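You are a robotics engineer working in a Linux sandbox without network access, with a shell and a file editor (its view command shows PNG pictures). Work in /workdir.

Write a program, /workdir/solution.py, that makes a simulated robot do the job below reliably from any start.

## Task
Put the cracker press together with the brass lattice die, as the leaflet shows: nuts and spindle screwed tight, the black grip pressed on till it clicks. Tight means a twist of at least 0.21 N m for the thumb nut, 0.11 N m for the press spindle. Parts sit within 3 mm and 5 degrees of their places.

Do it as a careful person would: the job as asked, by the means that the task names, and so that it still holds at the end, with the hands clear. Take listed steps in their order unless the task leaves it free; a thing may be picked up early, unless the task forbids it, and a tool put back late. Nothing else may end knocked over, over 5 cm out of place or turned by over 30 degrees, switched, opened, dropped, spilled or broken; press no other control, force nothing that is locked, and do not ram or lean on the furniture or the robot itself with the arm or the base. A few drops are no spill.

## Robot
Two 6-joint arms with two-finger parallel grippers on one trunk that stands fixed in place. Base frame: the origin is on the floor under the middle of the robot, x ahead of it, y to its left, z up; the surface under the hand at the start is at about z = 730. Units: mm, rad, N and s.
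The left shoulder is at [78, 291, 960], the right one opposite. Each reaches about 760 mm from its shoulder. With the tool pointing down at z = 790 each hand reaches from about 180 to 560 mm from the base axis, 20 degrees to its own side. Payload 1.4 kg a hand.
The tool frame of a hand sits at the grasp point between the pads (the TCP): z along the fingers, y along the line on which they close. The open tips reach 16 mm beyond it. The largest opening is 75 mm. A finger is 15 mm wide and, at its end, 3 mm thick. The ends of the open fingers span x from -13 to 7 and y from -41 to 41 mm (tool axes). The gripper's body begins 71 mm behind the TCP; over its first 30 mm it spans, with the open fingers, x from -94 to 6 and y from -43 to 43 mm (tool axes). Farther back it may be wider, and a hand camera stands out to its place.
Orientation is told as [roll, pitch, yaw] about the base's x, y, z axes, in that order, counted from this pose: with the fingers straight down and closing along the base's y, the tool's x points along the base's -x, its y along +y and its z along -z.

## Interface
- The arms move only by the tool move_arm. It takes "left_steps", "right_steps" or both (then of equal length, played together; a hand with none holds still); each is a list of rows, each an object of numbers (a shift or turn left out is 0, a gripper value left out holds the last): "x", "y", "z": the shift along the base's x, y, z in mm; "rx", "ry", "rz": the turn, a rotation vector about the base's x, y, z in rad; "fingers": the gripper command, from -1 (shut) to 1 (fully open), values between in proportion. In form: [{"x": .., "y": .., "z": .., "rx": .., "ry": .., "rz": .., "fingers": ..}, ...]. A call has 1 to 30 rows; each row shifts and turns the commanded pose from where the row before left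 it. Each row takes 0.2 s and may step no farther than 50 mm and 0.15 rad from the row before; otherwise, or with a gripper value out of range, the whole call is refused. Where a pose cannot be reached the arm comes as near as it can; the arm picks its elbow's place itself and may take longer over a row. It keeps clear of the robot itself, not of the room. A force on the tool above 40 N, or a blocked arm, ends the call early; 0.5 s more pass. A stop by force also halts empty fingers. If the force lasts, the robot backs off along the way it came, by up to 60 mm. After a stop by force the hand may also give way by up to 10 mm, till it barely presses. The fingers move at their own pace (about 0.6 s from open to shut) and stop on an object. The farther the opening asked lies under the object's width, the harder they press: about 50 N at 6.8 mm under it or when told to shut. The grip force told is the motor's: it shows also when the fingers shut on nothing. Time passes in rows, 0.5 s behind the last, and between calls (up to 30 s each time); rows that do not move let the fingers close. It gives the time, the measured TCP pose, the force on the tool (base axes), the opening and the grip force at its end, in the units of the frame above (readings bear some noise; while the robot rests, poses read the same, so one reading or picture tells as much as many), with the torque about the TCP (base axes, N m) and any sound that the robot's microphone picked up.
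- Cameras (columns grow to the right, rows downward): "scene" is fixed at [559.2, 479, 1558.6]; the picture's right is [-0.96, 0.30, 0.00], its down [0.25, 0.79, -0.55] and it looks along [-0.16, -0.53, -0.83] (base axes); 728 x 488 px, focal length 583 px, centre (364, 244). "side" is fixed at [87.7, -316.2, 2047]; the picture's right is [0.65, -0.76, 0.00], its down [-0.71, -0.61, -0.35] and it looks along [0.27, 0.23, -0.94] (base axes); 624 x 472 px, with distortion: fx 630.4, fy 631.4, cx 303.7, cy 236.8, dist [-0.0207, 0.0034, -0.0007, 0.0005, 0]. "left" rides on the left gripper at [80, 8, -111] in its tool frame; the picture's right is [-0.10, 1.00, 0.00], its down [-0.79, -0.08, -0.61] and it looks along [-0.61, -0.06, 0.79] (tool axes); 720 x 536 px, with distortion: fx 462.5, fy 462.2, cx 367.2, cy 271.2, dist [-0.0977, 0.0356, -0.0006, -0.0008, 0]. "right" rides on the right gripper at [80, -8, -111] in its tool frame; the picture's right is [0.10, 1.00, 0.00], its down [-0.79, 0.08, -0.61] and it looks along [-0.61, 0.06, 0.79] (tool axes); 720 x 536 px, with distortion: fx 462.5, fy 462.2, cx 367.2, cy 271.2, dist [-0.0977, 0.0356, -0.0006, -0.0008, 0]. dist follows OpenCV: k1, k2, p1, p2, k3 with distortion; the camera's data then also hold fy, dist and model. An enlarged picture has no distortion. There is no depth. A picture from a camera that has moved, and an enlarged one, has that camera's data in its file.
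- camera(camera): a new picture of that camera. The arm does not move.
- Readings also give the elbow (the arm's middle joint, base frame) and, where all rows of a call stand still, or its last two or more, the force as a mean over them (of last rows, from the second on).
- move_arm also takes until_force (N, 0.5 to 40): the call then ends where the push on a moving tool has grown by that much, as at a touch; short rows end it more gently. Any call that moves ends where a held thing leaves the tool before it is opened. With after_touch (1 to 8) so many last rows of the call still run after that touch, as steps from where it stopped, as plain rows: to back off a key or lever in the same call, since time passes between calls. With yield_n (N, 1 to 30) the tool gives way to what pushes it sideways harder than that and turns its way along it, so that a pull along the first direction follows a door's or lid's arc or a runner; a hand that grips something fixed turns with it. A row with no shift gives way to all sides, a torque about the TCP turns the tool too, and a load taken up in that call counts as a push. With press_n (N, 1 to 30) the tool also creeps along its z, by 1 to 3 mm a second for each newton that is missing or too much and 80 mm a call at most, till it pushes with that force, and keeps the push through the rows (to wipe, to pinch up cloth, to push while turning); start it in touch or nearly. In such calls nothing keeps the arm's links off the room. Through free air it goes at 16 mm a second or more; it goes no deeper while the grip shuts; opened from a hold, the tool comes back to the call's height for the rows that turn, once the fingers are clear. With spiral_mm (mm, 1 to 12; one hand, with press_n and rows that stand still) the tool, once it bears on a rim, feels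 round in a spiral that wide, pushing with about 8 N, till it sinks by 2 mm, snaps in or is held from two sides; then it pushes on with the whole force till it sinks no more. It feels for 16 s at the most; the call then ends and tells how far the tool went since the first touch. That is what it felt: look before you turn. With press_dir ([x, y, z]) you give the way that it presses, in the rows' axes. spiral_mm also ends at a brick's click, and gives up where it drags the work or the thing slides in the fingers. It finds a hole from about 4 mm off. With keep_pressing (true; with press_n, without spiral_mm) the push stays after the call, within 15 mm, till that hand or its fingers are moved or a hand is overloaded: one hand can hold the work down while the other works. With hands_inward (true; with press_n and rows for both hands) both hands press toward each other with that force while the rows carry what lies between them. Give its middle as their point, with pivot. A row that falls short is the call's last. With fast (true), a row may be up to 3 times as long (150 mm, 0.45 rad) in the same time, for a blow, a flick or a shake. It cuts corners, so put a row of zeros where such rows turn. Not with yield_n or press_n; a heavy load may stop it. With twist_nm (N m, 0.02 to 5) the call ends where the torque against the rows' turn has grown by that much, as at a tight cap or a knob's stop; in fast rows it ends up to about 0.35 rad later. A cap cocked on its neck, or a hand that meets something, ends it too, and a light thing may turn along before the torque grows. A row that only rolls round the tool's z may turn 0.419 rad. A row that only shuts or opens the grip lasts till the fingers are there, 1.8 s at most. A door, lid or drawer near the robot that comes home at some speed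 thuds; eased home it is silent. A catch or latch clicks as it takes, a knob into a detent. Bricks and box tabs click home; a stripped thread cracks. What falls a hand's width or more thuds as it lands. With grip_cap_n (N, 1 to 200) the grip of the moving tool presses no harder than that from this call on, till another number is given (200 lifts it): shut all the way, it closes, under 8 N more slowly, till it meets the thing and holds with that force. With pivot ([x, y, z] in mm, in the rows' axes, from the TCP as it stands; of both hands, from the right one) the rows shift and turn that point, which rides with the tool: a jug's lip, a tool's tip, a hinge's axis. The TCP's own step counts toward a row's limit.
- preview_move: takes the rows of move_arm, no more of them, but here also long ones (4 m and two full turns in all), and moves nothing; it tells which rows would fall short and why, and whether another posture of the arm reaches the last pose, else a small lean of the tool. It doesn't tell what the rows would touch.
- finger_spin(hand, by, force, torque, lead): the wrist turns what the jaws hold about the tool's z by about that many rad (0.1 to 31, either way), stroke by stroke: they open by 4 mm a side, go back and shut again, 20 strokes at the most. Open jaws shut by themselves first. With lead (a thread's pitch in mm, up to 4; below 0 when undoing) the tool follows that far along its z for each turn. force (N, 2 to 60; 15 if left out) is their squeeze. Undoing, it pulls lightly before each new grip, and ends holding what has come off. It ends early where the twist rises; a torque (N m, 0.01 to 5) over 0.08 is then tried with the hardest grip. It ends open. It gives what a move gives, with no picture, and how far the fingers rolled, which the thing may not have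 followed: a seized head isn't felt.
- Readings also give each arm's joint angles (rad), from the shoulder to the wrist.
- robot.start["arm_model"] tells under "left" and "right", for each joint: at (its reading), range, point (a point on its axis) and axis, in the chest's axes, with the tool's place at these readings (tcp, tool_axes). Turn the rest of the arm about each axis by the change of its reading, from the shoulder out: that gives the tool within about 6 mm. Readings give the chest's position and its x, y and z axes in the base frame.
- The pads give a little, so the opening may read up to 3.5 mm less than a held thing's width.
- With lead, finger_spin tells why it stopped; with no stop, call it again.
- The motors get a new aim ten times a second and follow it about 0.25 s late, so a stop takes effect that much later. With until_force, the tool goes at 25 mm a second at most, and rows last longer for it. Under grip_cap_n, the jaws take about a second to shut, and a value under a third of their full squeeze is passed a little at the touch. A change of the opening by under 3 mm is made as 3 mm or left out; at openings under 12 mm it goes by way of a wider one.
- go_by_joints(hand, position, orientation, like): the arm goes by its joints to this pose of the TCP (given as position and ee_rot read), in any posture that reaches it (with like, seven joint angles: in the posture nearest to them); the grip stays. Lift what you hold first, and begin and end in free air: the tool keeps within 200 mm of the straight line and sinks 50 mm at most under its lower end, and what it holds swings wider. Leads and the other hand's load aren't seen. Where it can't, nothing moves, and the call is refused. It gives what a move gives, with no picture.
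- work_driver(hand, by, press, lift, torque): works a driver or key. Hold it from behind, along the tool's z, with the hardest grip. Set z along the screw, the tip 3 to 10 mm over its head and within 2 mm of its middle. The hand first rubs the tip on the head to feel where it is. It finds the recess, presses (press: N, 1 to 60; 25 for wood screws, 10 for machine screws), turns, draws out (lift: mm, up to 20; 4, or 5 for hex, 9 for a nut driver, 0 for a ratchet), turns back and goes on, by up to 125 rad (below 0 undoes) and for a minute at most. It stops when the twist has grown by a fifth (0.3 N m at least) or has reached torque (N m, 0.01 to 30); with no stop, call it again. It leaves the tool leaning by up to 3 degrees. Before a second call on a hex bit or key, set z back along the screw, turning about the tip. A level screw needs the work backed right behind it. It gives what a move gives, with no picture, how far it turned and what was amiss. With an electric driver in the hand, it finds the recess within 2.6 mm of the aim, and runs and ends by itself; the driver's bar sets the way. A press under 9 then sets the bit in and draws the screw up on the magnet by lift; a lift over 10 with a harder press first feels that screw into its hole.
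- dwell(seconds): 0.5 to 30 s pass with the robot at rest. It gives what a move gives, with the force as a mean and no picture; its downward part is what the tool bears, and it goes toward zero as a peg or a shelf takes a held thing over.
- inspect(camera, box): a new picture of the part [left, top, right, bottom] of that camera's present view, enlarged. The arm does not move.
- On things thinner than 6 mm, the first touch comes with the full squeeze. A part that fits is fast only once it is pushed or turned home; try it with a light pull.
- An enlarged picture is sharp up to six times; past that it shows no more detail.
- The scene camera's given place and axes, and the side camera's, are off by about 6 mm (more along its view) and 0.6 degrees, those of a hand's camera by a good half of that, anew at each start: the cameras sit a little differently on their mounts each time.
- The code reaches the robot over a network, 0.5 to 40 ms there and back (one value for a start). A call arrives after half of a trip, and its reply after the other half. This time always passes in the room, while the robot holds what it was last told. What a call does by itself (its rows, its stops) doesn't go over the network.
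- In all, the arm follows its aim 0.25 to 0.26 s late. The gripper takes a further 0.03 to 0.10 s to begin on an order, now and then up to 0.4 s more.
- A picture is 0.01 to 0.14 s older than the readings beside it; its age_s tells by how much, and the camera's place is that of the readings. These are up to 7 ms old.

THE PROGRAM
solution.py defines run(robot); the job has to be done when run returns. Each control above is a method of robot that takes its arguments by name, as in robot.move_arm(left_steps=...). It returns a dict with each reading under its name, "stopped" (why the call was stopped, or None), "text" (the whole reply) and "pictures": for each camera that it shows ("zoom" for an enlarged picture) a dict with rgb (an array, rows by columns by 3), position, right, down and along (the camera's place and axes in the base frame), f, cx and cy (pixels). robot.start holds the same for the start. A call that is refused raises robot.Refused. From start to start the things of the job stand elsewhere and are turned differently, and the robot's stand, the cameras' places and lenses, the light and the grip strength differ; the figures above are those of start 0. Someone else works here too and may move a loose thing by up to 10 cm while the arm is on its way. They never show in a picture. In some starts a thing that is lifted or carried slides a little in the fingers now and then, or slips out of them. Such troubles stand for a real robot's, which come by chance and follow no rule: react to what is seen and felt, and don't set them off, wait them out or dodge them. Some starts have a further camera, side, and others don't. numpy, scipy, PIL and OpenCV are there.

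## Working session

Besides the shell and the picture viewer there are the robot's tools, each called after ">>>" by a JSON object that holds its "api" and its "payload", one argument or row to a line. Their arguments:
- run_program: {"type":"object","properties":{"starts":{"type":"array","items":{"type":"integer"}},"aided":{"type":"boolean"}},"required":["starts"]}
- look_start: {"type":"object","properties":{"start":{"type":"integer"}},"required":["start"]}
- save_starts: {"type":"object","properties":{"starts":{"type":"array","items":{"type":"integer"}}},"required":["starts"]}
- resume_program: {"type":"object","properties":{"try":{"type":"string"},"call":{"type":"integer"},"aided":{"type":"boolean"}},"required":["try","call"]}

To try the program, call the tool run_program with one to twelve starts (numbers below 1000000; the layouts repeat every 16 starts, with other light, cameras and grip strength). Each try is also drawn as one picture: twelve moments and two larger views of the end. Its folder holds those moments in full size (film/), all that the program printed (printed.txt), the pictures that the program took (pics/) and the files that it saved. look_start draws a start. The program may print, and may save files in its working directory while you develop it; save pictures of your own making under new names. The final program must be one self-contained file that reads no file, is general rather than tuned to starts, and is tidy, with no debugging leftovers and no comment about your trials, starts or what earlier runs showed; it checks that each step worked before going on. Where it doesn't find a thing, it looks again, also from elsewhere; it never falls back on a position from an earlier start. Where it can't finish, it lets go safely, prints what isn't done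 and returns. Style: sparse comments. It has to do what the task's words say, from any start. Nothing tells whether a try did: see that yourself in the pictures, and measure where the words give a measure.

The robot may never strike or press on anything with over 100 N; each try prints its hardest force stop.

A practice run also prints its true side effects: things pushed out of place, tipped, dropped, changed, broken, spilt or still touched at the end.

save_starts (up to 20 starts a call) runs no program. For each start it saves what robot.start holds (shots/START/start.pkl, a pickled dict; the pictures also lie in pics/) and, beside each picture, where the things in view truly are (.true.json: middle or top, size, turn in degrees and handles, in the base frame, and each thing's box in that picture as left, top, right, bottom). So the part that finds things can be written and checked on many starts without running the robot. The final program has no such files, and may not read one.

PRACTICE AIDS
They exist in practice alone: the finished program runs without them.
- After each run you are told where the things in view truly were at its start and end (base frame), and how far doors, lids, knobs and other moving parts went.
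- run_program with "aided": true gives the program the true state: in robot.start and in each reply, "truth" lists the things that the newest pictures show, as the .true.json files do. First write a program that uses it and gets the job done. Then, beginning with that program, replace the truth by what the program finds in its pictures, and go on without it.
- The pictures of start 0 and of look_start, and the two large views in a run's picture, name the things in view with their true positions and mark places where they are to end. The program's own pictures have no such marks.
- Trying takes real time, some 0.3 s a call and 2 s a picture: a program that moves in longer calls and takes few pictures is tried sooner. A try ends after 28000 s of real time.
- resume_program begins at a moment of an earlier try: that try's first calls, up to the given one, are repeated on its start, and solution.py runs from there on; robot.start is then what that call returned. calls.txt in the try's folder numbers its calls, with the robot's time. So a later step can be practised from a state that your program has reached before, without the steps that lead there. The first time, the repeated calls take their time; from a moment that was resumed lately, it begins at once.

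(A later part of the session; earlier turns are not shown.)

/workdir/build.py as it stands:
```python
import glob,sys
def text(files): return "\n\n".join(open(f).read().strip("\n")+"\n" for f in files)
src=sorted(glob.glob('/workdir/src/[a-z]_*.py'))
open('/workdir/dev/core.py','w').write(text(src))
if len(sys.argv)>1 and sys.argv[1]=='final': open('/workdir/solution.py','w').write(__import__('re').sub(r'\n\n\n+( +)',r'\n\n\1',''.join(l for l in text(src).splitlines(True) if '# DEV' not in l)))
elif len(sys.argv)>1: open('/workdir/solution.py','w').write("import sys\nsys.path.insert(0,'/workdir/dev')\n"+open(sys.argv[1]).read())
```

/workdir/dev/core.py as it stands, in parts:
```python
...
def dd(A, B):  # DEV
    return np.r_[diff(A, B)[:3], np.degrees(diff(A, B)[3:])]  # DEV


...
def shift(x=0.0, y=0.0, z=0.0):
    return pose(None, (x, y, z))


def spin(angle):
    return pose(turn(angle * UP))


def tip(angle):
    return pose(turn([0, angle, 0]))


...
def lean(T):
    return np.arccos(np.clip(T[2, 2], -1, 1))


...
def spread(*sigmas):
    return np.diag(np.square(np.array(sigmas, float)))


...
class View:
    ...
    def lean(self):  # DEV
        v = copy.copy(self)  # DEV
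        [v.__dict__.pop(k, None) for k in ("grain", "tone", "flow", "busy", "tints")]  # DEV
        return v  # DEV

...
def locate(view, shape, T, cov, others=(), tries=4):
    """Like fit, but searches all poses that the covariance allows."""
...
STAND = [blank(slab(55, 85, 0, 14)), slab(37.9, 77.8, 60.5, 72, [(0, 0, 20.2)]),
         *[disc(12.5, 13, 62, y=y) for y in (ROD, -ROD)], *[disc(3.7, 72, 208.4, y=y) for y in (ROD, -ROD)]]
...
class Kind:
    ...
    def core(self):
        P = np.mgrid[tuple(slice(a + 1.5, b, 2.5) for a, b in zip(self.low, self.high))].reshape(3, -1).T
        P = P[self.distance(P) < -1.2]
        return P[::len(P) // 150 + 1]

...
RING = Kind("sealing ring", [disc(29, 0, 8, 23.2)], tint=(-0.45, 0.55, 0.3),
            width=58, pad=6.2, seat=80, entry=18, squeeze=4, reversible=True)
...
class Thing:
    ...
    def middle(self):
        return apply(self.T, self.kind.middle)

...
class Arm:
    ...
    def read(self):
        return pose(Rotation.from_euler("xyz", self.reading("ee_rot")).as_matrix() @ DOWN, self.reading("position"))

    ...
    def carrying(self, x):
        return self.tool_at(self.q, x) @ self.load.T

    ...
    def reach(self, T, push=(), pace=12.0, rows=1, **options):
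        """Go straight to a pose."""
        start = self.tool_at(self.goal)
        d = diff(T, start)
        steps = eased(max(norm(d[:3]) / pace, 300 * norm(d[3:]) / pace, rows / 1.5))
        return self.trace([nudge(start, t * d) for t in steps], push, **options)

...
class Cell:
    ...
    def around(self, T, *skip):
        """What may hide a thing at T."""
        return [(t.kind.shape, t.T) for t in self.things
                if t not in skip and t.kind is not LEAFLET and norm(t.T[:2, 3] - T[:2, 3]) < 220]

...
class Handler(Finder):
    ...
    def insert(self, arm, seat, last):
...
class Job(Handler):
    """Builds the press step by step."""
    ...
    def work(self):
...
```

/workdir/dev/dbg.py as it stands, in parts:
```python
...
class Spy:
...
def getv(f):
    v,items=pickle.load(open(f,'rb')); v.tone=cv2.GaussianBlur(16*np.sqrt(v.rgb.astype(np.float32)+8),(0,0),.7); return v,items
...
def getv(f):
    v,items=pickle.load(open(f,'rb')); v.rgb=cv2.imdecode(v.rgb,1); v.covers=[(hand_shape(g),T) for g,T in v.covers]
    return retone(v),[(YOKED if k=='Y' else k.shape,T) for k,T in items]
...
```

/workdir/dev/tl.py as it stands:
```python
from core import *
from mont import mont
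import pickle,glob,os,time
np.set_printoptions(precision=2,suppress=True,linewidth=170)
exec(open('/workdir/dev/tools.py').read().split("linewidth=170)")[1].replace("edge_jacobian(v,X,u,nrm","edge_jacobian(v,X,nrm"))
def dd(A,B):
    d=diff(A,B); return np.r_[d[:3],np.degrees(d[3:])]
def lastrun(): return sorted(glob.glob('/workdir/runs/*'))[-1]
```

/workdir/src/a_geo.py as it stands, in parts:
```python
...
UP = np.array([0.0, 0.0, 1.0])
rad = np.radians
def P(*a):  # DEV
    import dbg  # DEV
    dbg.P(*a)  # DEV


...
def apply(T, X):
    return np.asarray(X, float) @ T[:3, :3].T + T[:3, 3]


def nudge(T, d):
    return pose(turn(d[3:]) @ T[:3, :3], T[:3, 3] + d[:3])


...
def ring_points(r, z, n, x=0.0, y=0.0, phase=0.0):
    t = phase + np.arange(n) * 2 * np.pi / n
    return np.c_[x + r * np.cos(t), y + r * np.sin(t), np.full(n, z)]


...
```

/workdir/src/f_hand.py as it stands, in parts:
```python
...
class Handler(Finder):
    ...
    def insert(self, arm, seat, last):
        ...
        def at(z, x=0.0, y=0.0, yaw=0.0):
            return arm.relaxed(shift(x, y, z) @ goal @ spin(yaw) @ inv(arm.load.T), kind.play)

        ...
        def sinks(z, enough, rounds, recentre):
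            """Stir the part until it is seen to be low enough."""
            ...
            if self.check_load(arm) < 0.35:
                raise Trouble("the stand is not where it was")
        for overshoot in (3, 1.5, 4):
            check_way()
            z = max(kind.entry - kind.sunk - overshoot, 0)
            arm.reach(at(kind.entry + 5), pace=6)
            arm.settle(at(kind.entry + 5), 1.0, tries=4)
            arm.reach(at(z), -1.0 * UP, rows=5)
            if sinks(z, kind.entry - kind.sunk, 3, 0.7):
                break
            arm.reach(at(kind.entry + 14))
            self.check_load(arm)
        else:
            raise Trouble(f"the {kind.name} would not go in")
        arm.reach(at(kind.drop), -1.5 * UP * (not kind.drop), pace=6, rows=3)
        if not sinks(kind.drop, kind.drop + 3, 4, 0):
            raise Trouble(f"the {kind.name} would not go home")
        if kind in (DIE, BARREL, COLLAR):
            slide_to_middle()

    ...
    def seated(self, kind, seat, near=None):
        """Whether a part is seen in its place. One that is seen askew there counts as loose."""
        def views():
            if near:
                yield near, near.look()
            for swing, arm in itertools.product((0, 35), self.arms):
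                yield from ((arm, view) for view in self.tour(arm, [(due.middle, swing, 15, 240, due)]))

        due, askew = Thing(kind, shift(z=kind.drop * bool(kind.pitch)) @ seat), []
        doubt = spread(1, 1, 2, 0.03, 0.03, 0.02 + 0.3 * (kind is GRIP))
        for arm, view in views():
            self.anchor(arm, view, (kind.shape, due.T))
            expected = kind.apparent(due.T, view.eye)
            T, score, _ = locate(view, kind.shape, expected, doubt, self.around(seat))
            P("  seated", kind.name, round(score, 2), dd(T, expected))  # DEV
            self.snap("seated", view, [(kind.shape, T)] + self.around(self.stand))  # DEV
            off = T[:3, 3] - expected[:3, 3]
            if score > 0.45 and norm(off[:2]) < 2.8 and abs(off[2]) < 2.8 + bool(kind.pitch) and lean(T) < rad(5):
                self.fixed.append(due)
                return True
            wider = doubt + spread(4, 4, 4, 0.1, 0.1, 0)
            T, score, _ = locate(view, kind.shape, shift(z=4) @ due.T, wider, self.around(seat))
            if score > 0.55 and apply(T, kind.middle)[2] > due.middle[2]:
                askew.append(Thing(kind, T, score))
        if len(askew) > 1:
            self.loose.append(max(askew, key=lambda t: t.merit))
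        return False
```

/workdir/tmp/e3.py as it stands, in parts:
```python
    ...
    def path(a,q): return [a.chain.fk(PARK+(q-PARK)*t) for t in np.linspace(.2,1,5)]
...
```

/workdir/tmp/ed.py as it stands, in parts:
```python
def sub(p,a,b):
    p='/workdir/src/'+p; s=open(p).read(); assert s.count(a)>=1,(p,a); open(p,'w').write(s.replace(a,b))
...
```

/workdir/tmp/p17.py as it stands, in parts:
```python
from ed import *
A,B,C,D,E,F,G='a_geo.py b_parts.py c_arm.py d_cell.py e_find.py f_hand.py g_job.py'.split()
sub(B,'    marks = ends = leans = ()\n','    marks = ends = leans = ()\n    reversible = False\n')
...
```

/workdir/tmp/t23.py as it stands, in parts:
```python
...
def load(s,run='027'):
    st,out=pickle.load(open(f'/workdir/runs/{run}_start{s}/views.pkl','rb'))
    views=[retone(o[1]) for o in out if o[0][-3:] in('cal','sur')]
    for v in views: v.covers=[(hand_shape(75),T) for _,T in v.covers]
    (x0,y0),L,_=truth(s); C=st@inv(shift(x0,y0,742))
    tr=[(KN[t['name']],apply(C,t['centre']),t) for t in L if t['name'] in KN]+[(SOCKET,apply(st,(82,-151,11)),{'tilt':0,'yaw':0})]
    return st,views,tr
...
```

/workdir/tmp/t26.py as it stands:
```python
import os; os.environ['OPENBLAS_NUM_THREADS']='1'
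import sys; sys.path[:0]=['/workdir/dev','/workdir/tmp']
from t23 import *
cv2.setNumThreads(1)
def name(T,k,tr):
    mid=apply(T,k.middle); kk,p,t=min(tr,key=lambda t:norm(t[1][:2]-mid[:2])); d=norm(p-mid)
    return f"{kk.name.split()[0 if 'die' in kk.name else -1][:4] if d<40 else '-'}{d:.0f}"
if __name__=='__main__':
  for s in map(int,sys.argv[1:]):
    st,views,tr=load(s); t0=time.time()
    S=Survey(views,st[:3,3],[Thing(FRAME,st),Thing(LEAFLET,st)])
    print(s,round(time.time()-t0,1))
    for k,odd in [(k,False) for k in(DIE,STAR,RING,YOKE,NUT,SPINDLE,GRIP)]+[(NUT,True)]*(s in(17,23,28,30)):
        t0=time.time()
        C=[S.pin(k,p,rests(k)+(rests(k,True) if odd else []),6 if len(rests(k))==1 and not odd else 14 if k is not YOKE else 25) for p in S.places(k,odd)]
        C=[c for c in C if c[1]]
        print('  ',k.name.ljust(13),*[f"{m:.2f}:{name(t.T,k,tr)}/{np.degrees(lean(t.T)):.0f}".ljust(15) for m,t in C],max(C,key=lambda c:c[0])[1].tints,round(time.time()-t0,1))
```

```bash
cd /workdir; cat runs/055_start116/solution.py; cat tmp/whole.py; cat tmp/ed.py; cd tmp; cat > t45.py <<'E'
import os; os.environ['OPENBLAS_NUM_THREADS']='1'
import sys; sys.path.insert(0,'/workdir/dev')
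from dbg import *
for f in sorted(glob.glob('/workdir/runs/057_start6/v0*_seated.pkl'))[5:22]:
    v,items=getv(f); st=[T for s,T in items if s is STAND or len(s)==len(STAND)][0]; due=st@shift(z=RING.seat); others=items[1:]
    doubt=spread(1,1,2,.03,.03,.02); wider=doubt+spread(4,4,4,.1,.1,0)
    T,s,_=locate(v,RING.shape,shift(z=4)@due,wider,others)
    R=[locate(v,RING.shape,due@shift(z=8)@spin(a)@tip(.25),wider,others) for a in np.arange(4)*pi/2]+[locate(v,RING.shape,shift(z=RING.entry-4)@due,wider,others)]
    print(f[-16:],round(s,2),dd(T,due)[2:5],'|',*[f"{r[1]:.2f}:{dd(r[0],due)[2]:.0f}/{np.degrees(lean(r[0])):.0f}" for r in R])
E
python3 t45.py
```

```text
import sys
sys.path.insert(0,'/workdir/dev')
import os; os.environ['OPENBLAS_NUM_THREADS']='1'
from dbg import *
import traceback
def run(robot):
    cv2.setNumThreads(1); spy=Spy(robot,1377); job=Job(spy)
    try:
        job.stand=shift(489,-79,742); job.centre=job.stand[:3,3].copy()
        job.fixed=[Thing(FRAME,job.stand),Thing(LEAFLET,job.stand)]+[Thing(k,job.seat(k)) for k in (DIE,RING,BARREL,PISTON,COLLAR,YOKE,SPINDLE)]+[Thing(NUT,job.seat(NUT,y)) for y in (ROD,-ROD)]
        for a in job.arms:
            a.resync(); a.fingers(75); a.find_fingers(job.call('camera',camera=a.side)['pictures'][a.side])
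        job.survey([v for a in job.arms for v in job.calibrate(a)])
        job.skip=17; job.work()
    except Exception: P(traceback.format_exc()); print(traceback.format_exc()[-400:])
    P('END',spy.n,job.now['time_s'],time.process_time())
import os; os.environ['OPENBLAS_NUM_THREADS']='1'
from dbg import *
import traceback
def run(robot):
    cv2.setNumThreads(1); spy=Spy(robot); job=Job(spy)
    try: job.work()
    except Exception: P(traceback.format_exc()); print(traceback.format_exc()[-600:])
    P('END',spy.n,job.now['time_s'],time.process_time()); print('t',job.now['time_s'])
def sub(p,a,b):
    p='/workdir/src/'+p; s=open(p).read(); assert s.count(a)>=1,(p,a); open(p,'w').write(s.replace(a,b))
def cut(f,a,b,new):
    s=open('/workdir/src/'+f).read(); i=s.index(a); j=s.index(b,i); open('/workdir/src/'+f,'w').write(s[:i]+new+s[j:])
v0166_seated.pkl 0.6 [-2.11 -0.72 -3.04] | 0.51:2/3 0.41:4/15 0.43:6/13 0.53:4/7 0.53:8/7
v0169_seated.pkl 0.6 [-0.28  3.43 -0.31] | 0.59:1/3 0.54:1/5 0.48:4/10 0.54:4/8 0.56:5/6
v0172_seated.pkl 0.58 [-0.97  2.95 -1.47] | 0.39:0/8 0.52:3/8 0.37:4/18 0.52:3/7 0.52:5/6
v0175_seated.pkl 0.63 [-1.46  2.67  0.5 ] | 0.65:-1/3 0.38:-2/9 0.54:1/8 0.37:3/15 0.38:7/4
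v0230_seated.pkl 0.51 [-6.12 -1.3  -0.49] | 0.80:10/15 0.37:15/7 0.27:1/15 0.82:10/15 0.81:11/15
v0232_seated.pkl 0.72 [ 7.88 -1.07 13.3 ] | 0.82:9/14 0.43:6/16 0.45:6/22 0.41:5/11 0.73:9/14
v0235_seated.pkl 0.71 [ 8.31 -0.27 13.43] | 0.67:9/14 0.44:11/10 0.40:6/20 0.49:12/10 0.67:9/14
v0238_seated.pkl 0.67 [ 9.23 -0.77 13.62] | 0.66:10/14 0.55:10/12 0.33:7/19 0.65:9/14 0.67:10/14
v0241_seated.pkl 0.52 [10.8   1.27 10.82] | 0.66:10/14 0.62:10/12 0.39:2/13 0.35:4/16 0.64:11/13
v0308_seated.pkl 0.41 [-6.61 -0.71 -1.21] | 0.36:9/23 0.28:5/19 0.71:10/22 0.72:10/22 0.41:20/0
v0312_seated.pkl 0.6 [-2.43 -1.17 -0.37] | 0.49:2/9 0.42:6/13 0.87:9/22 0.87:10/21 0.41:10/4
v0315_seated.pkl 0.53 [ 3.41  3.32 -5.17] | 0.36:8/11 0.40:7/10 0.84:9/21 0.85:9/21 0.83:10/21
v0318_seated.pkl 0.5 [ 3.45  6.12 -8.16] | 0.43:1/7 0.40:5/15 0.88:9/22 0.87:10/21 0.47:8/10
v0321_seated.pkl 0.5 [ 2.67  1.71 -1.4 ] | 0.50:2/2 0.36:10/8 0.87:9/22 0.41:8/19 0.45:12/11
v0330_seated.pkl 0.53 [-1.81 -0.21 -1.32] | 0.51:2/9 0.45:5/12 0.88:9/21 0.88:10/21 0.41:11/4
v0333_seated.pkl 0.47 [ 2.11  1.12 -2.52] | 0.37:9/16 0.41:6/12 0.84:9/22 0.85:9/22 0.84:9/21
v0336_seated.pkl 0.46 [3.48 2.53 1.56] | 0.42:0/7 0.37:7/16 0.88:9/21 0.88:10/21 0.46:8/10
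```

```bash
cd /workdir/tmp; python3 - <<'E'
from ed import *
sub('f_hand.py','''            T, score, _ = locate(view, kind.shape, shift(z=4) @ due.T, wider, self.around(seat))
            if score > 0.55 and apply(T, kind.middle)[2] > due.middle[2]:
''','''            cocked = [nudge(due.T, np.r_[8 * UP, w]) for w in ring_points(0.25, 0, 4)]
            found = [locate(view, kind.shape, S, wider, self.around(seat)) for S in [shift(z=4) @ due.T, *cocked]]
            T, score, _ = max(found, key=lambda f: f[1])
            if score > 0.55 and apply(T, kind.middle)[2] > due.middle[2] + 1.5:
''')
sub('f_hand.py','''            if sinks(z, kind.entry - kind.sunk, 3, 0.7):
                break
            arm.reach(at(kind.entry + 14))
''','''            if sinks(z, kind.entry - kind.sunk, 3, 0.7) and lean(arm.carrying(arm.x)) < rad(9):
                break
            goal = shift(*-4 * arm.carrying(arm.x)[:2, 2]) @ goal  # a part that has swung is caught on its high side
            arm.reach(at(kind.entry + 14))
''')
E
cd ..; sed -n 55,84p src/a_geo.py; cat > tmp/e14.py <<'E'
import os; os.environ['OPENBLAS_NUM_THREADS']='1'
from dbg import *
import traceback
core.print=lambda *a:P('PRINT',*a)
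_steps=Job.steps
def steps(s):
    for n,x in enumerate(_steps(s)):
        if n<3: yield x
Job.steps=steps
def run(robot):
    cv2.setNumThreads(1); spy=Spy(robot); job=Job(spy); n=int(os.getcwd().split('start')[-1])
    RING.farther+={6:2.5,22:-3,38:2.5,54:-3,70:3.5,3:-3.5}[n]
    try: job.work()
    except Exception: P(traceback.format_exc()); print("error")
    P('END',spy.n,job.now['time_s'],time.process_time())
E
python3 build.py tmp/e14.py
```

```text
def tip(angle):
    return pose(turn([0, angle, 0]))


def apply(T, X):
    return np.asarray(X, float) @ T[:3, :3].T + T[:3, 3]


def nudge(T, d):
    return pose(turn(d[3:]) @ T[:3, :3], T[:3, 3] + d[:3])


def diff(A, B):
    return np.r_[A[:3, 3] - B[:3, 3], rotvec(A[:3, :3] @ B[:3, :3].T)]


def squared(T):
    u, _, v = np.linalg.svd(T[:3, :3])
    return pose(u @ v, T[:3, 3])


def between(a, b):
    """The smallest rotation that takes direction a to direction b."""
    w = np.cross(a, b)
    return turn(w / (norm(w) + 1e-12) * np.arctan2(norm(w), np.dot(a, b)))


def aim(heading, tilt):
    """Tool axes: fingers closing level, tilted from straight down toward the heading."""
    return turn(heading * UP) @ turn([0, -tilt, 0]) @ DOWN
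```

```bash
cd /workdir; python3 - <<'E'
s=open('tmp/e14.py').read()
s=s.replace("    RING.farther+={6:2.5,22:-3,38:2.5,54:-3,70:3.5,3:-3.5}[n]\n","""    bias=[{6:2.5,3:-3,38:2,54:-2.5,0:3.5,4:-3.5}[n]]; ins=Job.insert
    def insert(s,arm,*a):
        b=bias.pop() if bias and arm.load.kind is RING else 0
        RING.farther+=b
        try: ins(s,arm,*a)
        finally: RING.farther-=b
    Job.insert=insert
""")
open('tmp/e14.py','w').write(s)
E
python3 build.py tmp/e14.py; python3 -c "import ast;ast.parse(open('solution.py').read())"
```

```text
(no output)
```

>>> {"api": "run_program", "payload": {
  "starts": [6,3,38,54,0,4],
  "aided": true
}}

```text
start 6: the program ran to its end; ended at 280 s after 177 calls; force stops 0; side effects: none; picture: runs/058_start6/film.png
truly, at the start (base frame, mm): lattice die middle [479.0, 271.0, 759.0], turned 84.0 degrees; sealing ring middle [351.0, -10.0, 746.0], turned 19.0 degrees; press barrel middle [503.0, 168.0, 782.0], turned 125.0 degrees; piston middle [371.0, 166.0, 767.0], turned -35.0 degrees; barrel collar middle [616.0, 321.0, 749.0], turned -112.0 degrees; press yoke middle [517.0, -210.0, 748.0], turned -8.0 degrees; thumb nut middle [507.0, -275.0, 749.0], turned 103.0 degrees; thumb nut middle [297.0, -225.0, 749.0], turned -103.0 degrees; press spindle middle [409.0, -213.0, 756.0], turned -171.0 degrees; hand grip middle [589.0, -37.0, 757.0], turned -88.0 degrees; star die middle [350.0, 265.0, 759.0], turned -90.0 degrees; orange t-shirt middle [560.0, -428.0, 752.0], its own corners (two of the hem, then the upper outer ends) [[583.0, -479.0, 733.0], [554.0, -424.0, 732.0], [622.0, -396.0, 731.0], [445.0, -472.0, 731.0]], the middle of its top edge [525.0, -383.0, 732.0],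 22% lying open; folded teal t-shirt middle [443.0, -727.0, 761.0], turned -89.0 degrees; folded teal t-shirt middle [454.0, -734.0, 740.0], turned -91.0 degrees
truly, at the end (base frame, mm): lattice die middle [484.0, 26.0, 823.0], turned 82.0 degrees; sealing ring middle [484.0, 26.0, 826.0], turned 72.0 degrees; press barrel middle [503.0, 168.0, 782.0], turned 124.0 degrees; piston middle [371.0, 166.0, 767.0], turned -35.0 degrees; barrel collar middle [616.0, 321.0, 749.0], turned -112.0 degrees; press yoke middle [517.0, -210.0, 748.0], turned -8.0 degrees; thumb nut middle [507.0, -275.0, 749.0], turned 103.0 degrees; thumb nut middle [297.0, -225.0, 749.0], turned -103.0 degrees; press spindle middle [408.0, -210.0, 756.0], turned 101.0 degrees; hand grip middle [589.0, -37.0, 757.0], turned -88.0 degrees; star die middle [350.0, 265.0, 759.0], turned -90.0 degrees; orange t-shirt middle [560.0, -428.0, 752.0], its own corners (two of the hem, then the upper outer ends) [[583.0, -479.0, 733.0], [554.0, -424.0, 732.0], [622.0, -396.0, 731.0], [445.0, -472.0, 731.0]], the middle of its top edge [525.0, -383.0, 732.0], 22% lying open; folded teal t-shirt middle [443.0, -727.0, 761.0], turned -89.0 degrees; folded teal t-shirt middle [454.0, -734.0, 740.0], turned -91.0 degrees

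start 3: the program ran to its end; ended at 168 s after 106 calls; force stops 0; side effects: none; picture: runs/058_start3/film.png
truly, at the start (base frame, mm): lattice die middle [474.0, 311.0, 759.0], turned -90.0 degrees; sealing ring middle [311.0, 147.0, 746.0], turned -28.0 degrees; press barrel middle [590.0, 93.0, 782.0], turned 94.0 degrees; piston middle [390.0, 150.0, 767.0], turned 84.0 degrees; barrel collar middle [540.0, 174.0, 749.0], turned 2.0 degrees; press yoke middle [330.0, 8.0, 748.0], turned 80.0 degrees; thumb nut middle [335.0, -163.0, 749.0], turned -136.0 degrees; thumb nut middle [598.0, -14.0, 749.0], turned -80.0 degrees; press spindle middle [410.0, -134.0, 756.0], turned -112.0 degrees; hand grip middle [526.0, -136.0, 757.0], turned 102.0 degrees; star die middle [350.0, 265.0, 759.0], turned -90.0 degrees; press stand middle [485.0, 25.0, 847.0], turned -90.0 degrees; orange t-shirt middle [560.0, -428.0, 752.0], its own corners (two of the hem, then the upper outer ends) [[583.0, -479.0, 733.0], [554.0, -424.0, 732.0], [622.0, -396.0, 731.0], [445.0, -472.0, 731.0]], the middle of its top edge [525.0, -383.0, 732.0], 22% lying open; folded teal t-shirt middle [443.0, -727.0, 761.0], turned -89.0 degrees; folded teal t-shirt middle [454.0, -734.0, 740.0], turned -91.0 degrees; plywood work board middle [570.0, 25.0, 747.0], turned -90.0 degrees
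truly, at the end (base frame, mm): lattice die middle [484.0, 25.0, 823.0], turned -100.0 degrees; sealing ring middle [485.0, 25.0, 826.0], turned 3.0 degrees; press barrel middle [590.0, 93.0, 782.0], turned 94.0 degrees; piston middle [390.0, 150.0, 767.0], turned 84.0 degrees; barrel collar middle [540.0, 174.0, 749.0], turned 2.0 degrees; press yoke middle [330.0, 8.0, 748.0], turned 80.0 degrees; thumb nut middle [335.0, -163.0, 749.0], turned -136.0 degrees; thumb nut middle [598.0, -14.0, 749.0], turned -80.0 degrees; press spindle middle [407.0, -133.0, 756.0], turned 159.0 degrees; hand grip middle [526.0, -136.0, 757.0], turned 102.0 degrees; star die middle [350.0, 265.0, 759.0], turned -90.0 degrees; orange t-shirt middle [560.0, -428.0, 752.0], its own corners (two of the hem, then the upper outer ends) [[583.0, -479.0, 733.0], [554.0, -424.0, 732.0], [622.0, -396.0, 731.0], [445.0, -472.0, 731.0]], the middle of its top edge [525.0, -383.0, 732.0], 22% lying open; folded teal t-shirt middle [443.0, -727.0, 761.0], turned -89.0 degrees; folded teal t-shirt middle [454.0, -734.0, 740.0], turned -91.0 degrees

start 38: the program ran to its end; ended at 169 s after 121 calls; force stops 0; side effects: none; picture: runs/058_start38/film.png
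truly, at the start (base frame, mm): lattice die middle [479.0, 271.0, 759.0], turned 84.0 degrees; sealing ring middle [351.0, -10.0, 746.0], turned 19.0 degrees; press barrel middle [503.0, 168.0, 782.0], turned 125.0 degrees; piston middle [371.0, 166.0, 767.0], turned -35.0 degrees; barrel collar middle [616.0, 321.0, 749.0], turned -112.0 degrees; press yoke middle [517.0, -210.0, 748.0], turned -8.0 degrees; thumb nut middle [507.0, -275.0, 749.0], turned 103.0 degrees; thumb nut middle [297.0, -225.0, 749.0], turned -103.0 degrees; press spindle middle [409.0, -213.0, 756.0], turned -171.0 degrees; hand grip middle [589.0, -37.0, 757.0], turned -88.0 degrees; star die middle [350.0, 265.0, 759.0], turned -90.0 degrees; orange t-shirt middle [560.0, -428.0, 752.0], its own corners (two of the hem, then the upper outer ends) [[583.0, -479.0, 733.0], [554.0, -424.0, 732.0], [622.0, -396.0, 731.0], [445.0, -472.0, 731.0]], the middle of its top edge [525.0, -383.0, 732.0], 22% lying open; folded teal t-shirt middle [443.0, -727.0, 761.0], turned -89.0 degrees; folded teal t-shirt middle [454.0, -734.0, 740.0], turned -91.0 degrees
truly, at the end (base frame, mm): lattice die middle [484.0, 26.0, 823.0], turned 80.0 degrees; sealing ring middle [484.0, 26.0, 826.0], turned 73.0 degrees; press barrel middle [503.0, 168.0, 782.0], turned 125.0 degrees; piston middle [371.0, 166.0, 767.0], turned -35.0 degrees; barrel collar middle [616.0, 321.0, 749.0], turned -112.0 degrees; press yoke middle [517.0, -210.0, 748.0], turned -8.0 degrees; thumb nut middle [507.0, -275.0, 749.0], turned 103.0 degrees; thumb nut middle [297.0, -225.0, 749.0], turned -103.0 degrees; press spindle middle [408.0, -210.0, 756.0], turned 101.0 degrees; hand grip middle [589.0, -37.0, 757.0],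 turned -88.0 degrees; star die middle [350.0, 265.0, 759.0], turned -90.0 degrees; orange t-shirt middle [560.0, -428.0, 752.0], its own corners (two of the hem, then the upper outer ends) [[583.0, -479.0, 733.0], [554.0, -424.0, 732.0], [622.0, -396.0, 731.0], [445.0, -472.0, 731.0]], the middle of its top edge [525.0, -383.0, 732.0], 22% lying open; folded teal t-shirt middle [443.0, -727.0, 761.0], turned -89.0 degrees; folded teal t-shirt middle [454.0, -734.0, 740.0], turned -91.0 degrees

start 54: the program ran to its end; ended at 181 s after 119 calls; force stops 0; side effects: none; picture: runs/058_start54/film.png
truly, at the start (base frame, mm): lattice die middle [479.0, 271.0, 759.0], turned 84.0 degrees; sealing ring middle [351.0, -10.0, 746.0], turned 19.0 degrees; press barrel middle [503.0, 168.0, 782.0], turned 125.0 degrees; piston middle [371.0, 166.0, 767.0], turned -35.0 degrees; barrel collar middle [616.0, 321.0, 749.0], turned -112.0 degrees; press yoke middle [517.0, -210.0, 748.0], turned -8.0 degrees; thumb nut middle [507.0, -275.0, 749.0], turned 103.0 degrees; thumb nut middle [297.0, -225.0, 749.0], turned -103.0 degrees; press spindle middle [409.0, -213.0, 756.0], turned -171.0 degrees; hand grip middle [589.0, -37.0, 757.0], turned -88.0 degrees; star die middle [350.0, 265.0, 759.0], turned -90.0 degrees; press stand middle [485.0, 25.0, 847.0], turned -90.0 degrees; plywood work board middle [570.0, 25.0, 747.0], turned -90.0 degrees
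truly, at the end (base frame, mm): lattice die middle [484.0, 25.0, 823.0], turned 85.0 degrees; sealing ring middle [485.0, 26.0, 826.0], turned 74.0 degrees; press barrel middle [503.0, 168.0, 782.0], turned 125.0 degrees; piston middle [371.0, 166.0, 767.0], turned -35.0 degrees; barrel collar middle [616.0, 321.0, 749.0], turned -112.0 degrees; press yoke middle [517.0, -210.0, 748.0], turned -8.0 degrees; thumb nut middle [507.0, -275.0, 749.0], turned 103.0 degrees; thumb nut middle [297.0, -225.0, 749.0], turned -103.0 degrees; press spindle middle [408.0, -210.0, 756.0], turned 101.0 degrees; hand grip middle [589.0, -37.0, 757.0], turned -88.0 degrees; star die middle [350.0, 265.0, 759.0], turned -90.0 degrees; orange t-shirt middle [560.0, -428.0, 752.0], its own corners (two of the hem, then the upper outer ends) [[583.0, -479.0, 733.0], [554.0, -424.0, 732.0], [622.0, -396.0, 731.0], [445.0, -472.0, 731.0]], the middle of its top edge [525.0, -383.0, 732.0], 22% lying open; folded teal t-shirt middle [443.0, -727.0, 761.0], turned -89.0 degrees; folded teal t-shirt middle [454.0, -734.0, 740.0], turned -91.0 degrees

start 0: the program ran to its end; ended at 213 s after 141 calls; force stops 0; side effects: none; picture: runs/058_start0/film.png
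truly, at the start (base frame, mm): lattice die middle [470.0, 151.0, 759.0], turned -80.0 degrees; sealing ring middle [377.0, 47.0, 746.0], turned -108.0 degrees; press barrel middle [562.0, 120.0, 782.0], turned 165.0 degrees; piston middle [482.0, 56.0, 767.0], turned -55.0 degrees; barrel collar middle [560.0, 209.0, 749.0], turned 80.0 degrees; press yoke middle [355.0, -85.0, 748.0], turned -90.0 degrees; thumb nut middle [582.0, -108.0, 749.0], turned 52.0 degrees; thumb nut middle [326.0, -324.0, 749.0], turned 76.0 degrees; press spindle middle [598.0, -206.0, 756.0], turned -47.0 degrees; hand grip middle [404.0, -342.0, 757.0], turned -16.0 degrees; star die middle [350.0, 165.0, 759.0], turned -90.0 degrees; press stand middle [485.0, -75.0, 847.0], turned -90.0 degrees; plywood work board middle [570.0, -75.0, 747.0], turned -90.0 degrees; leaflet middle [734.0, -75.0, 875.0], turned -90.0 degrees
truly, at the end (base frame, mm): lattice die middle [485.0, -76.0, 823.0], turned -117.0 degrees; sealing ring middle [484.0, -76.0, 826.0], turned -135.0 degrees; press barrel middle [562.0, 120.0, 782.0], turned 165.0 degrees; piston middle [482.0, 56.0, 767.0], turned -55.0 degrees; barrel collar middle [560.0, 209.0, 749.0], turned 80.0 degrees; press yoke middle [355.0, -85.0, 748.0], turned -90.0 degrees; thumb nut middle [582.0, -108.0, 749.0], turned 51.0 degrees; thumb nut middle [326.0, -324.0, 749.0], turned 76.0 degrees; press spindle middle [596.0, -208.0, 756.0], turned -136.0 degrees; hand grip middle [404.0, -342.0, 757.0], turned -16.0 degrees; star die middle [350.0, 165.0, 759.0], turned -90.0 degrees; orange t-shirt middle [560.0, -528.0, 752.0], its own corners (two of the hem, then the upper outer ends) [[583.0, -579.0, 733.0], [554.0, -524.0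, 732.0], [622.0, -496.0, 731.0], [445.0, -572.0, 731.0]], the middle of its top edge [525.0, -483.0, 732.0], 22% lying open

start 4: the program ran to its end; ended at 261 s after 177 calls; force stops 0; side effects: none; picture: runs/058_start4/film.png
truly, at the start (base frame, mm): lattice die middle [593.0, -35.0, 759.0], turned -179.0 degrees; sealing ring middle [343.0, 81.0, 746.0], turned -170.0 degrees; press barrel middle [546.0, 54.0, 782.0], turned 1.0 degrees; piston middle [458.0, 210.0, 767.0], turned 120.0 degrees; barrel collar middle [552.0, 215.0, 749.0], turned 25.0 degrees; press yoke middle [339.0, -38.0, 748.0], turned 55.0 degrees; thumb nut middle [411.0, -264.0, 749.0], turned -77.0 degrees; thumb nut middle [422.0, -212.0, 749.0], turned -90.0 degrees; press spindle middle [571.0, -148.0, 756.0], turned -118.0 degrees; hand grip middle [541.0, -340.0, 757.0], turned 97.0 degrees; star die middle [350.0, 165.0, 759.0], turned -90.0 degrees; press stand middle [485.0, -75.0, 847.0], turned -90.0 degrees; plywood work board middle [570.0, -75.0, 747.0], turned -90.0 degrees
truly, at the end (base frame, mm): lattice die middle [485.0, -75.0, 823.0], turned 111.0 degrees; sealing ring middle [484.0, -76.0, 826.0], turned -174.0 degrees; press barrel middle [546.0, 54.0, 782.0], turned 1.0 degrees; piston middle [458.0, 210.0, 767.0], turned 120.0 degrees; barrel collar middle [552.0, 215.0, 749.0], turned 25.0 degrees; press yoke middle [339.0, -38.0, 748.0], turned 55.0 degrees; thumb nut middle [411.0, -264.0, 749.0], turned -77.0 degrees; thumb nut middle [422.0, -212.0, 749.0], turned -90.0 degrees; press spindle middle [569.0, -147.0, 756.0], turned 153.0 degrees; hand grip middle [541.0, -340.0, 757.0], turned 97.0 degrees; star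 die middle [350.0, 165.0, 759.0], turned -90.0 degrees; orange t-shirt middle [560.0, -528.0, 752.0], its own corners (two of the hem, then the upper outer ends) [[583.0, -579.0, 733.0], [554.0, -524.0, 732.0], [622.0, -496.0, 731.0], [445.0, -572.0, 731.0]], the middle of its top edge [525.0, -483.0, 732.0], 22% lying open
```

```bash
cd /workdir; for k in 6 3 38 54 0 4; do echo "--- $k"; awk '/===== 2/{f=1} f{print}' runs/058_start$k/log.txt | grep -E "err|TROUBLE|seated|^plan" | sed 's/\] \[.*/]/' | cut -c1-110; done
```

```text
--- 6
TROUBLE the thumb nut is not where it was 74 124.4
plan sealing ring left 3.4 [20. 20.]
    err [-0.77 -0.42 10.14 -0.24 17.78 -0.05]
    err [-0.86  0.08 11.38 -0.15 -1.44 -0.43]
    err [-0.82 -0.28  0.02  0.15  0.02 -0.09]
  seated sealing ring 0.65 [-0.03  0.79 -0.25 -0.46 -0.01 -0.  ]
--- 3
plan sealing ring left 3.5 [20. 20.]
    err [ 2.65  0.21  9.31  0.05 -7.92 -0.04]
    err [ 0.73  0.7  -0.63  0.21  0.34  0.02]
  seated sealing ring 0.78 [-1.05  0.39 -0.92 -0.04  0.55  0.  ]
--- 38
plan sealing ring left 3.4 [20. 20.]
    err [ 0.18  0.22  7.82 -0.05 11.33 -0.17]
    err [-0.03  0.41 13.48 -0.66 -0.56  0.08]
    err [-0.74  1.11  1.87 -0.19  0.14  0.54]
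  seated sealing ring 0.67 [-1.02  1.47 -0.82  0.16 -0.44  0.  ]
--- 54
plan sealing ring left 3.4 [20. 20.]
    err [ 2.42 -0.29  9.21  0.32 -7.73  0.09]
    err [ 0.41  0.67 -0.27 -0.01  0.27  0.15]
  seated sealing ring 0.76 [-1.07  0.75 -0.96 -0.24  0.65  0.  ]
--- 0
plan sealing ring right 3.2 [20. 20.]
TROUBLE the sealing ring is not where it was 77 121.5
plan sealing ring right 3.4 [20. 20.]
    err [-2.64 -0.78  9.29 -0.8   3.49  0.13]
    err [-3.33 -1.11 -1.07 -0.11  0.23 -0.01]
  seated sealing ring 0.61 [-0.13 -0.79 -1.22  0.97  0.21  0.  ]
--- 4
plan sealing ring right 3.2 [20. 20.]
    err [  0.93  -0.41  12.1    0.88 -20.95   0.21]
TROUBLE the sealing ring sits badly in the fingers 111 159.1
plan sealing ring right 5.0 [24.64 25.  ]
    err [-1.13 -0.66  7.17  0.1  -0.6   0.17]
    err [-1.72 -0.67 -0.51 -0.02  0.44  0.29]
  seated sealing ring 0.68 [-0.01 -0.68 -1.33  1.22  0.54  0.  ]
```

```bash
cd /workdir; python3 build.py final; cp solution.py tmp/final_v3.py; python3 tmp/lint.py | grep -v shadow; awk 'length>120' solution.py; grep -n "DEV\|dbg\|open(\|pickle\|truth" solution.py; wc solution.py; grep -n "#" solution.py | grep -v -- "-----"; sed -n 1,30p solution.py; cd tmp; time python3 t33.py 33 39 2>&1 | tail -20 | cut -c1-220
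```

```text
 2123 12369 96061 solution.py
491:# Tints: logarithms of brightness, red over green and green over blue, against the board's.
559:# What the readings miss: joint offsets, joint play, sag per mm of lever, base shift, camera mount.
829:            row = np.r_[np.round(d[:3] / n, 1), d[3:] / n]  # the robot takes shifts in tenths of a millimetre
1692:            goal = shift(*-4 * arm.carrying(arm.x)[:2, 2]) @ goal  # a part that has swung is caught on its high side
1805:# Grip forces (N). On a screw the pads slip at 0.01 to 0.015 N m a newton, which sets the twist.
1807:# Twists (N m): what the joints' friction may add to the reading, and what is enough for any screw.
"""Puts the cracker press together, finding the parts by their edges in the pictures of the hand cameras."""
import copy
import itertools
from collections import Counter
from contextlib import contextmanager, suppress
from functools import cached_property, lru_cache, partial
from math import acos, atan2, cos, hypot, pi, sin

import cv2
import numpy as np
from numpy.linalg import inv, norm
from scipy.spatial import ConvexHull
from scipy.spatial.transform import Rotation

# ---------------------------------------------------------------- poses

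DOWN = np.diag([-1.0, 1.0, -1.0])
UP = np.array([0.0, 0.0, 1.0])
rad = np.radians






def turn(v):
    return cv2.Rodrigues(np.asarray(v, float))[0]


def rotvec(R):
33 The thumb nut is tight at 0.22 N m.
The thumb nut is tight at 0.23 N m.
The spindle is tight at 0.20 N m.
2 cpu 24 sim 1442
39 The thumb nut is tight at 0.22 N m.
The thumb nut is tight at 0.21 N m.
The spindle is tight at 0.18 N m.
2 cpu 18 sim 1414
real	0m42.690s
user	0m42.045s
sys	0m0.094s
```

```bash
cd /workdir; python3 - <<'E'
s=open('build.py').read()
a=s.index("if len(sys.argv)>1 and sys.argv[1]=='final'"); b=s.index("elif len")
s=s[:a]+"""if len(sys.argv)>1 and sys.argv[1]=='final':
    import re
    t=''.join(l for l in text(src).splitlines(True) if '# DEV' not in l)
    t=re.sub(r'\\n\\n\\n+( +)',r'\\n\\n\\1',t); t=re.sub(r'\\n{4,}','\\n\\n\\n',t)
    open('/workdir/solution.py','w').write(t)
"""+s[b:]
open('build.py','w').write(s)
E
python3 build.py final; cp solution.py tmp/final_v3.py; sed -n 14,60p solution.py; python3 -c "
import ast;ast.parse(open('solution.py').read())
import importlib.util as u; s=u.spec_from_file_location('s','solution.py'); m=u.module_from_spec(s); s.loader.exec_module(m); print(m.run)"; python3 tmp/lint.py | grep -v shadow; diff <(grep -v '^$' tmp/final_v2.py) <(grep -v '^$' solution.py) | grep -c '^[<>]'
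```

```text
# ---------------------------------------------------------------- poses

DOWN = np.diag([-1.0, 1.0, -1.0])
UP = np.array([0.0, 0.0, 1.0])
rad = np.radians


def turn(v):
    return cv2.Rodrigues(np.asarray(v, float))[0]


def rotvec(R):
    return Rotation.from_matrix(R).as_rotvec()


def pose(R=None, p=(0, 0, 0)):
    T = np.eye(4)
    if R is not None:
        T[:3, :3] = R
    T[:3, 3] = p
    return T


def shift(x=0.0, y=0.0, z=0.0):
    return pose(None, (x, y, z))


def spin(angle):
    return pose(turn(angle * UP))


def tip(angle):
    return pose(turn([0, angle, 0]))


def apply(T, X):
    return np.asarray(X, float) @ T[:3, :3].T + T[:3, 3]


def nudge(T, d):
    return pose(turn(d[3:]) @ T[:3, :3], T[:3, 3] + d[:3])


def diff(A, B):
    return np.r_[A[:3, 3] - B[:3, 3], rotvec(A[:3, :3] @ B[:3, :3].T)]

<function run at 0x7f2ce931c360>
83
```

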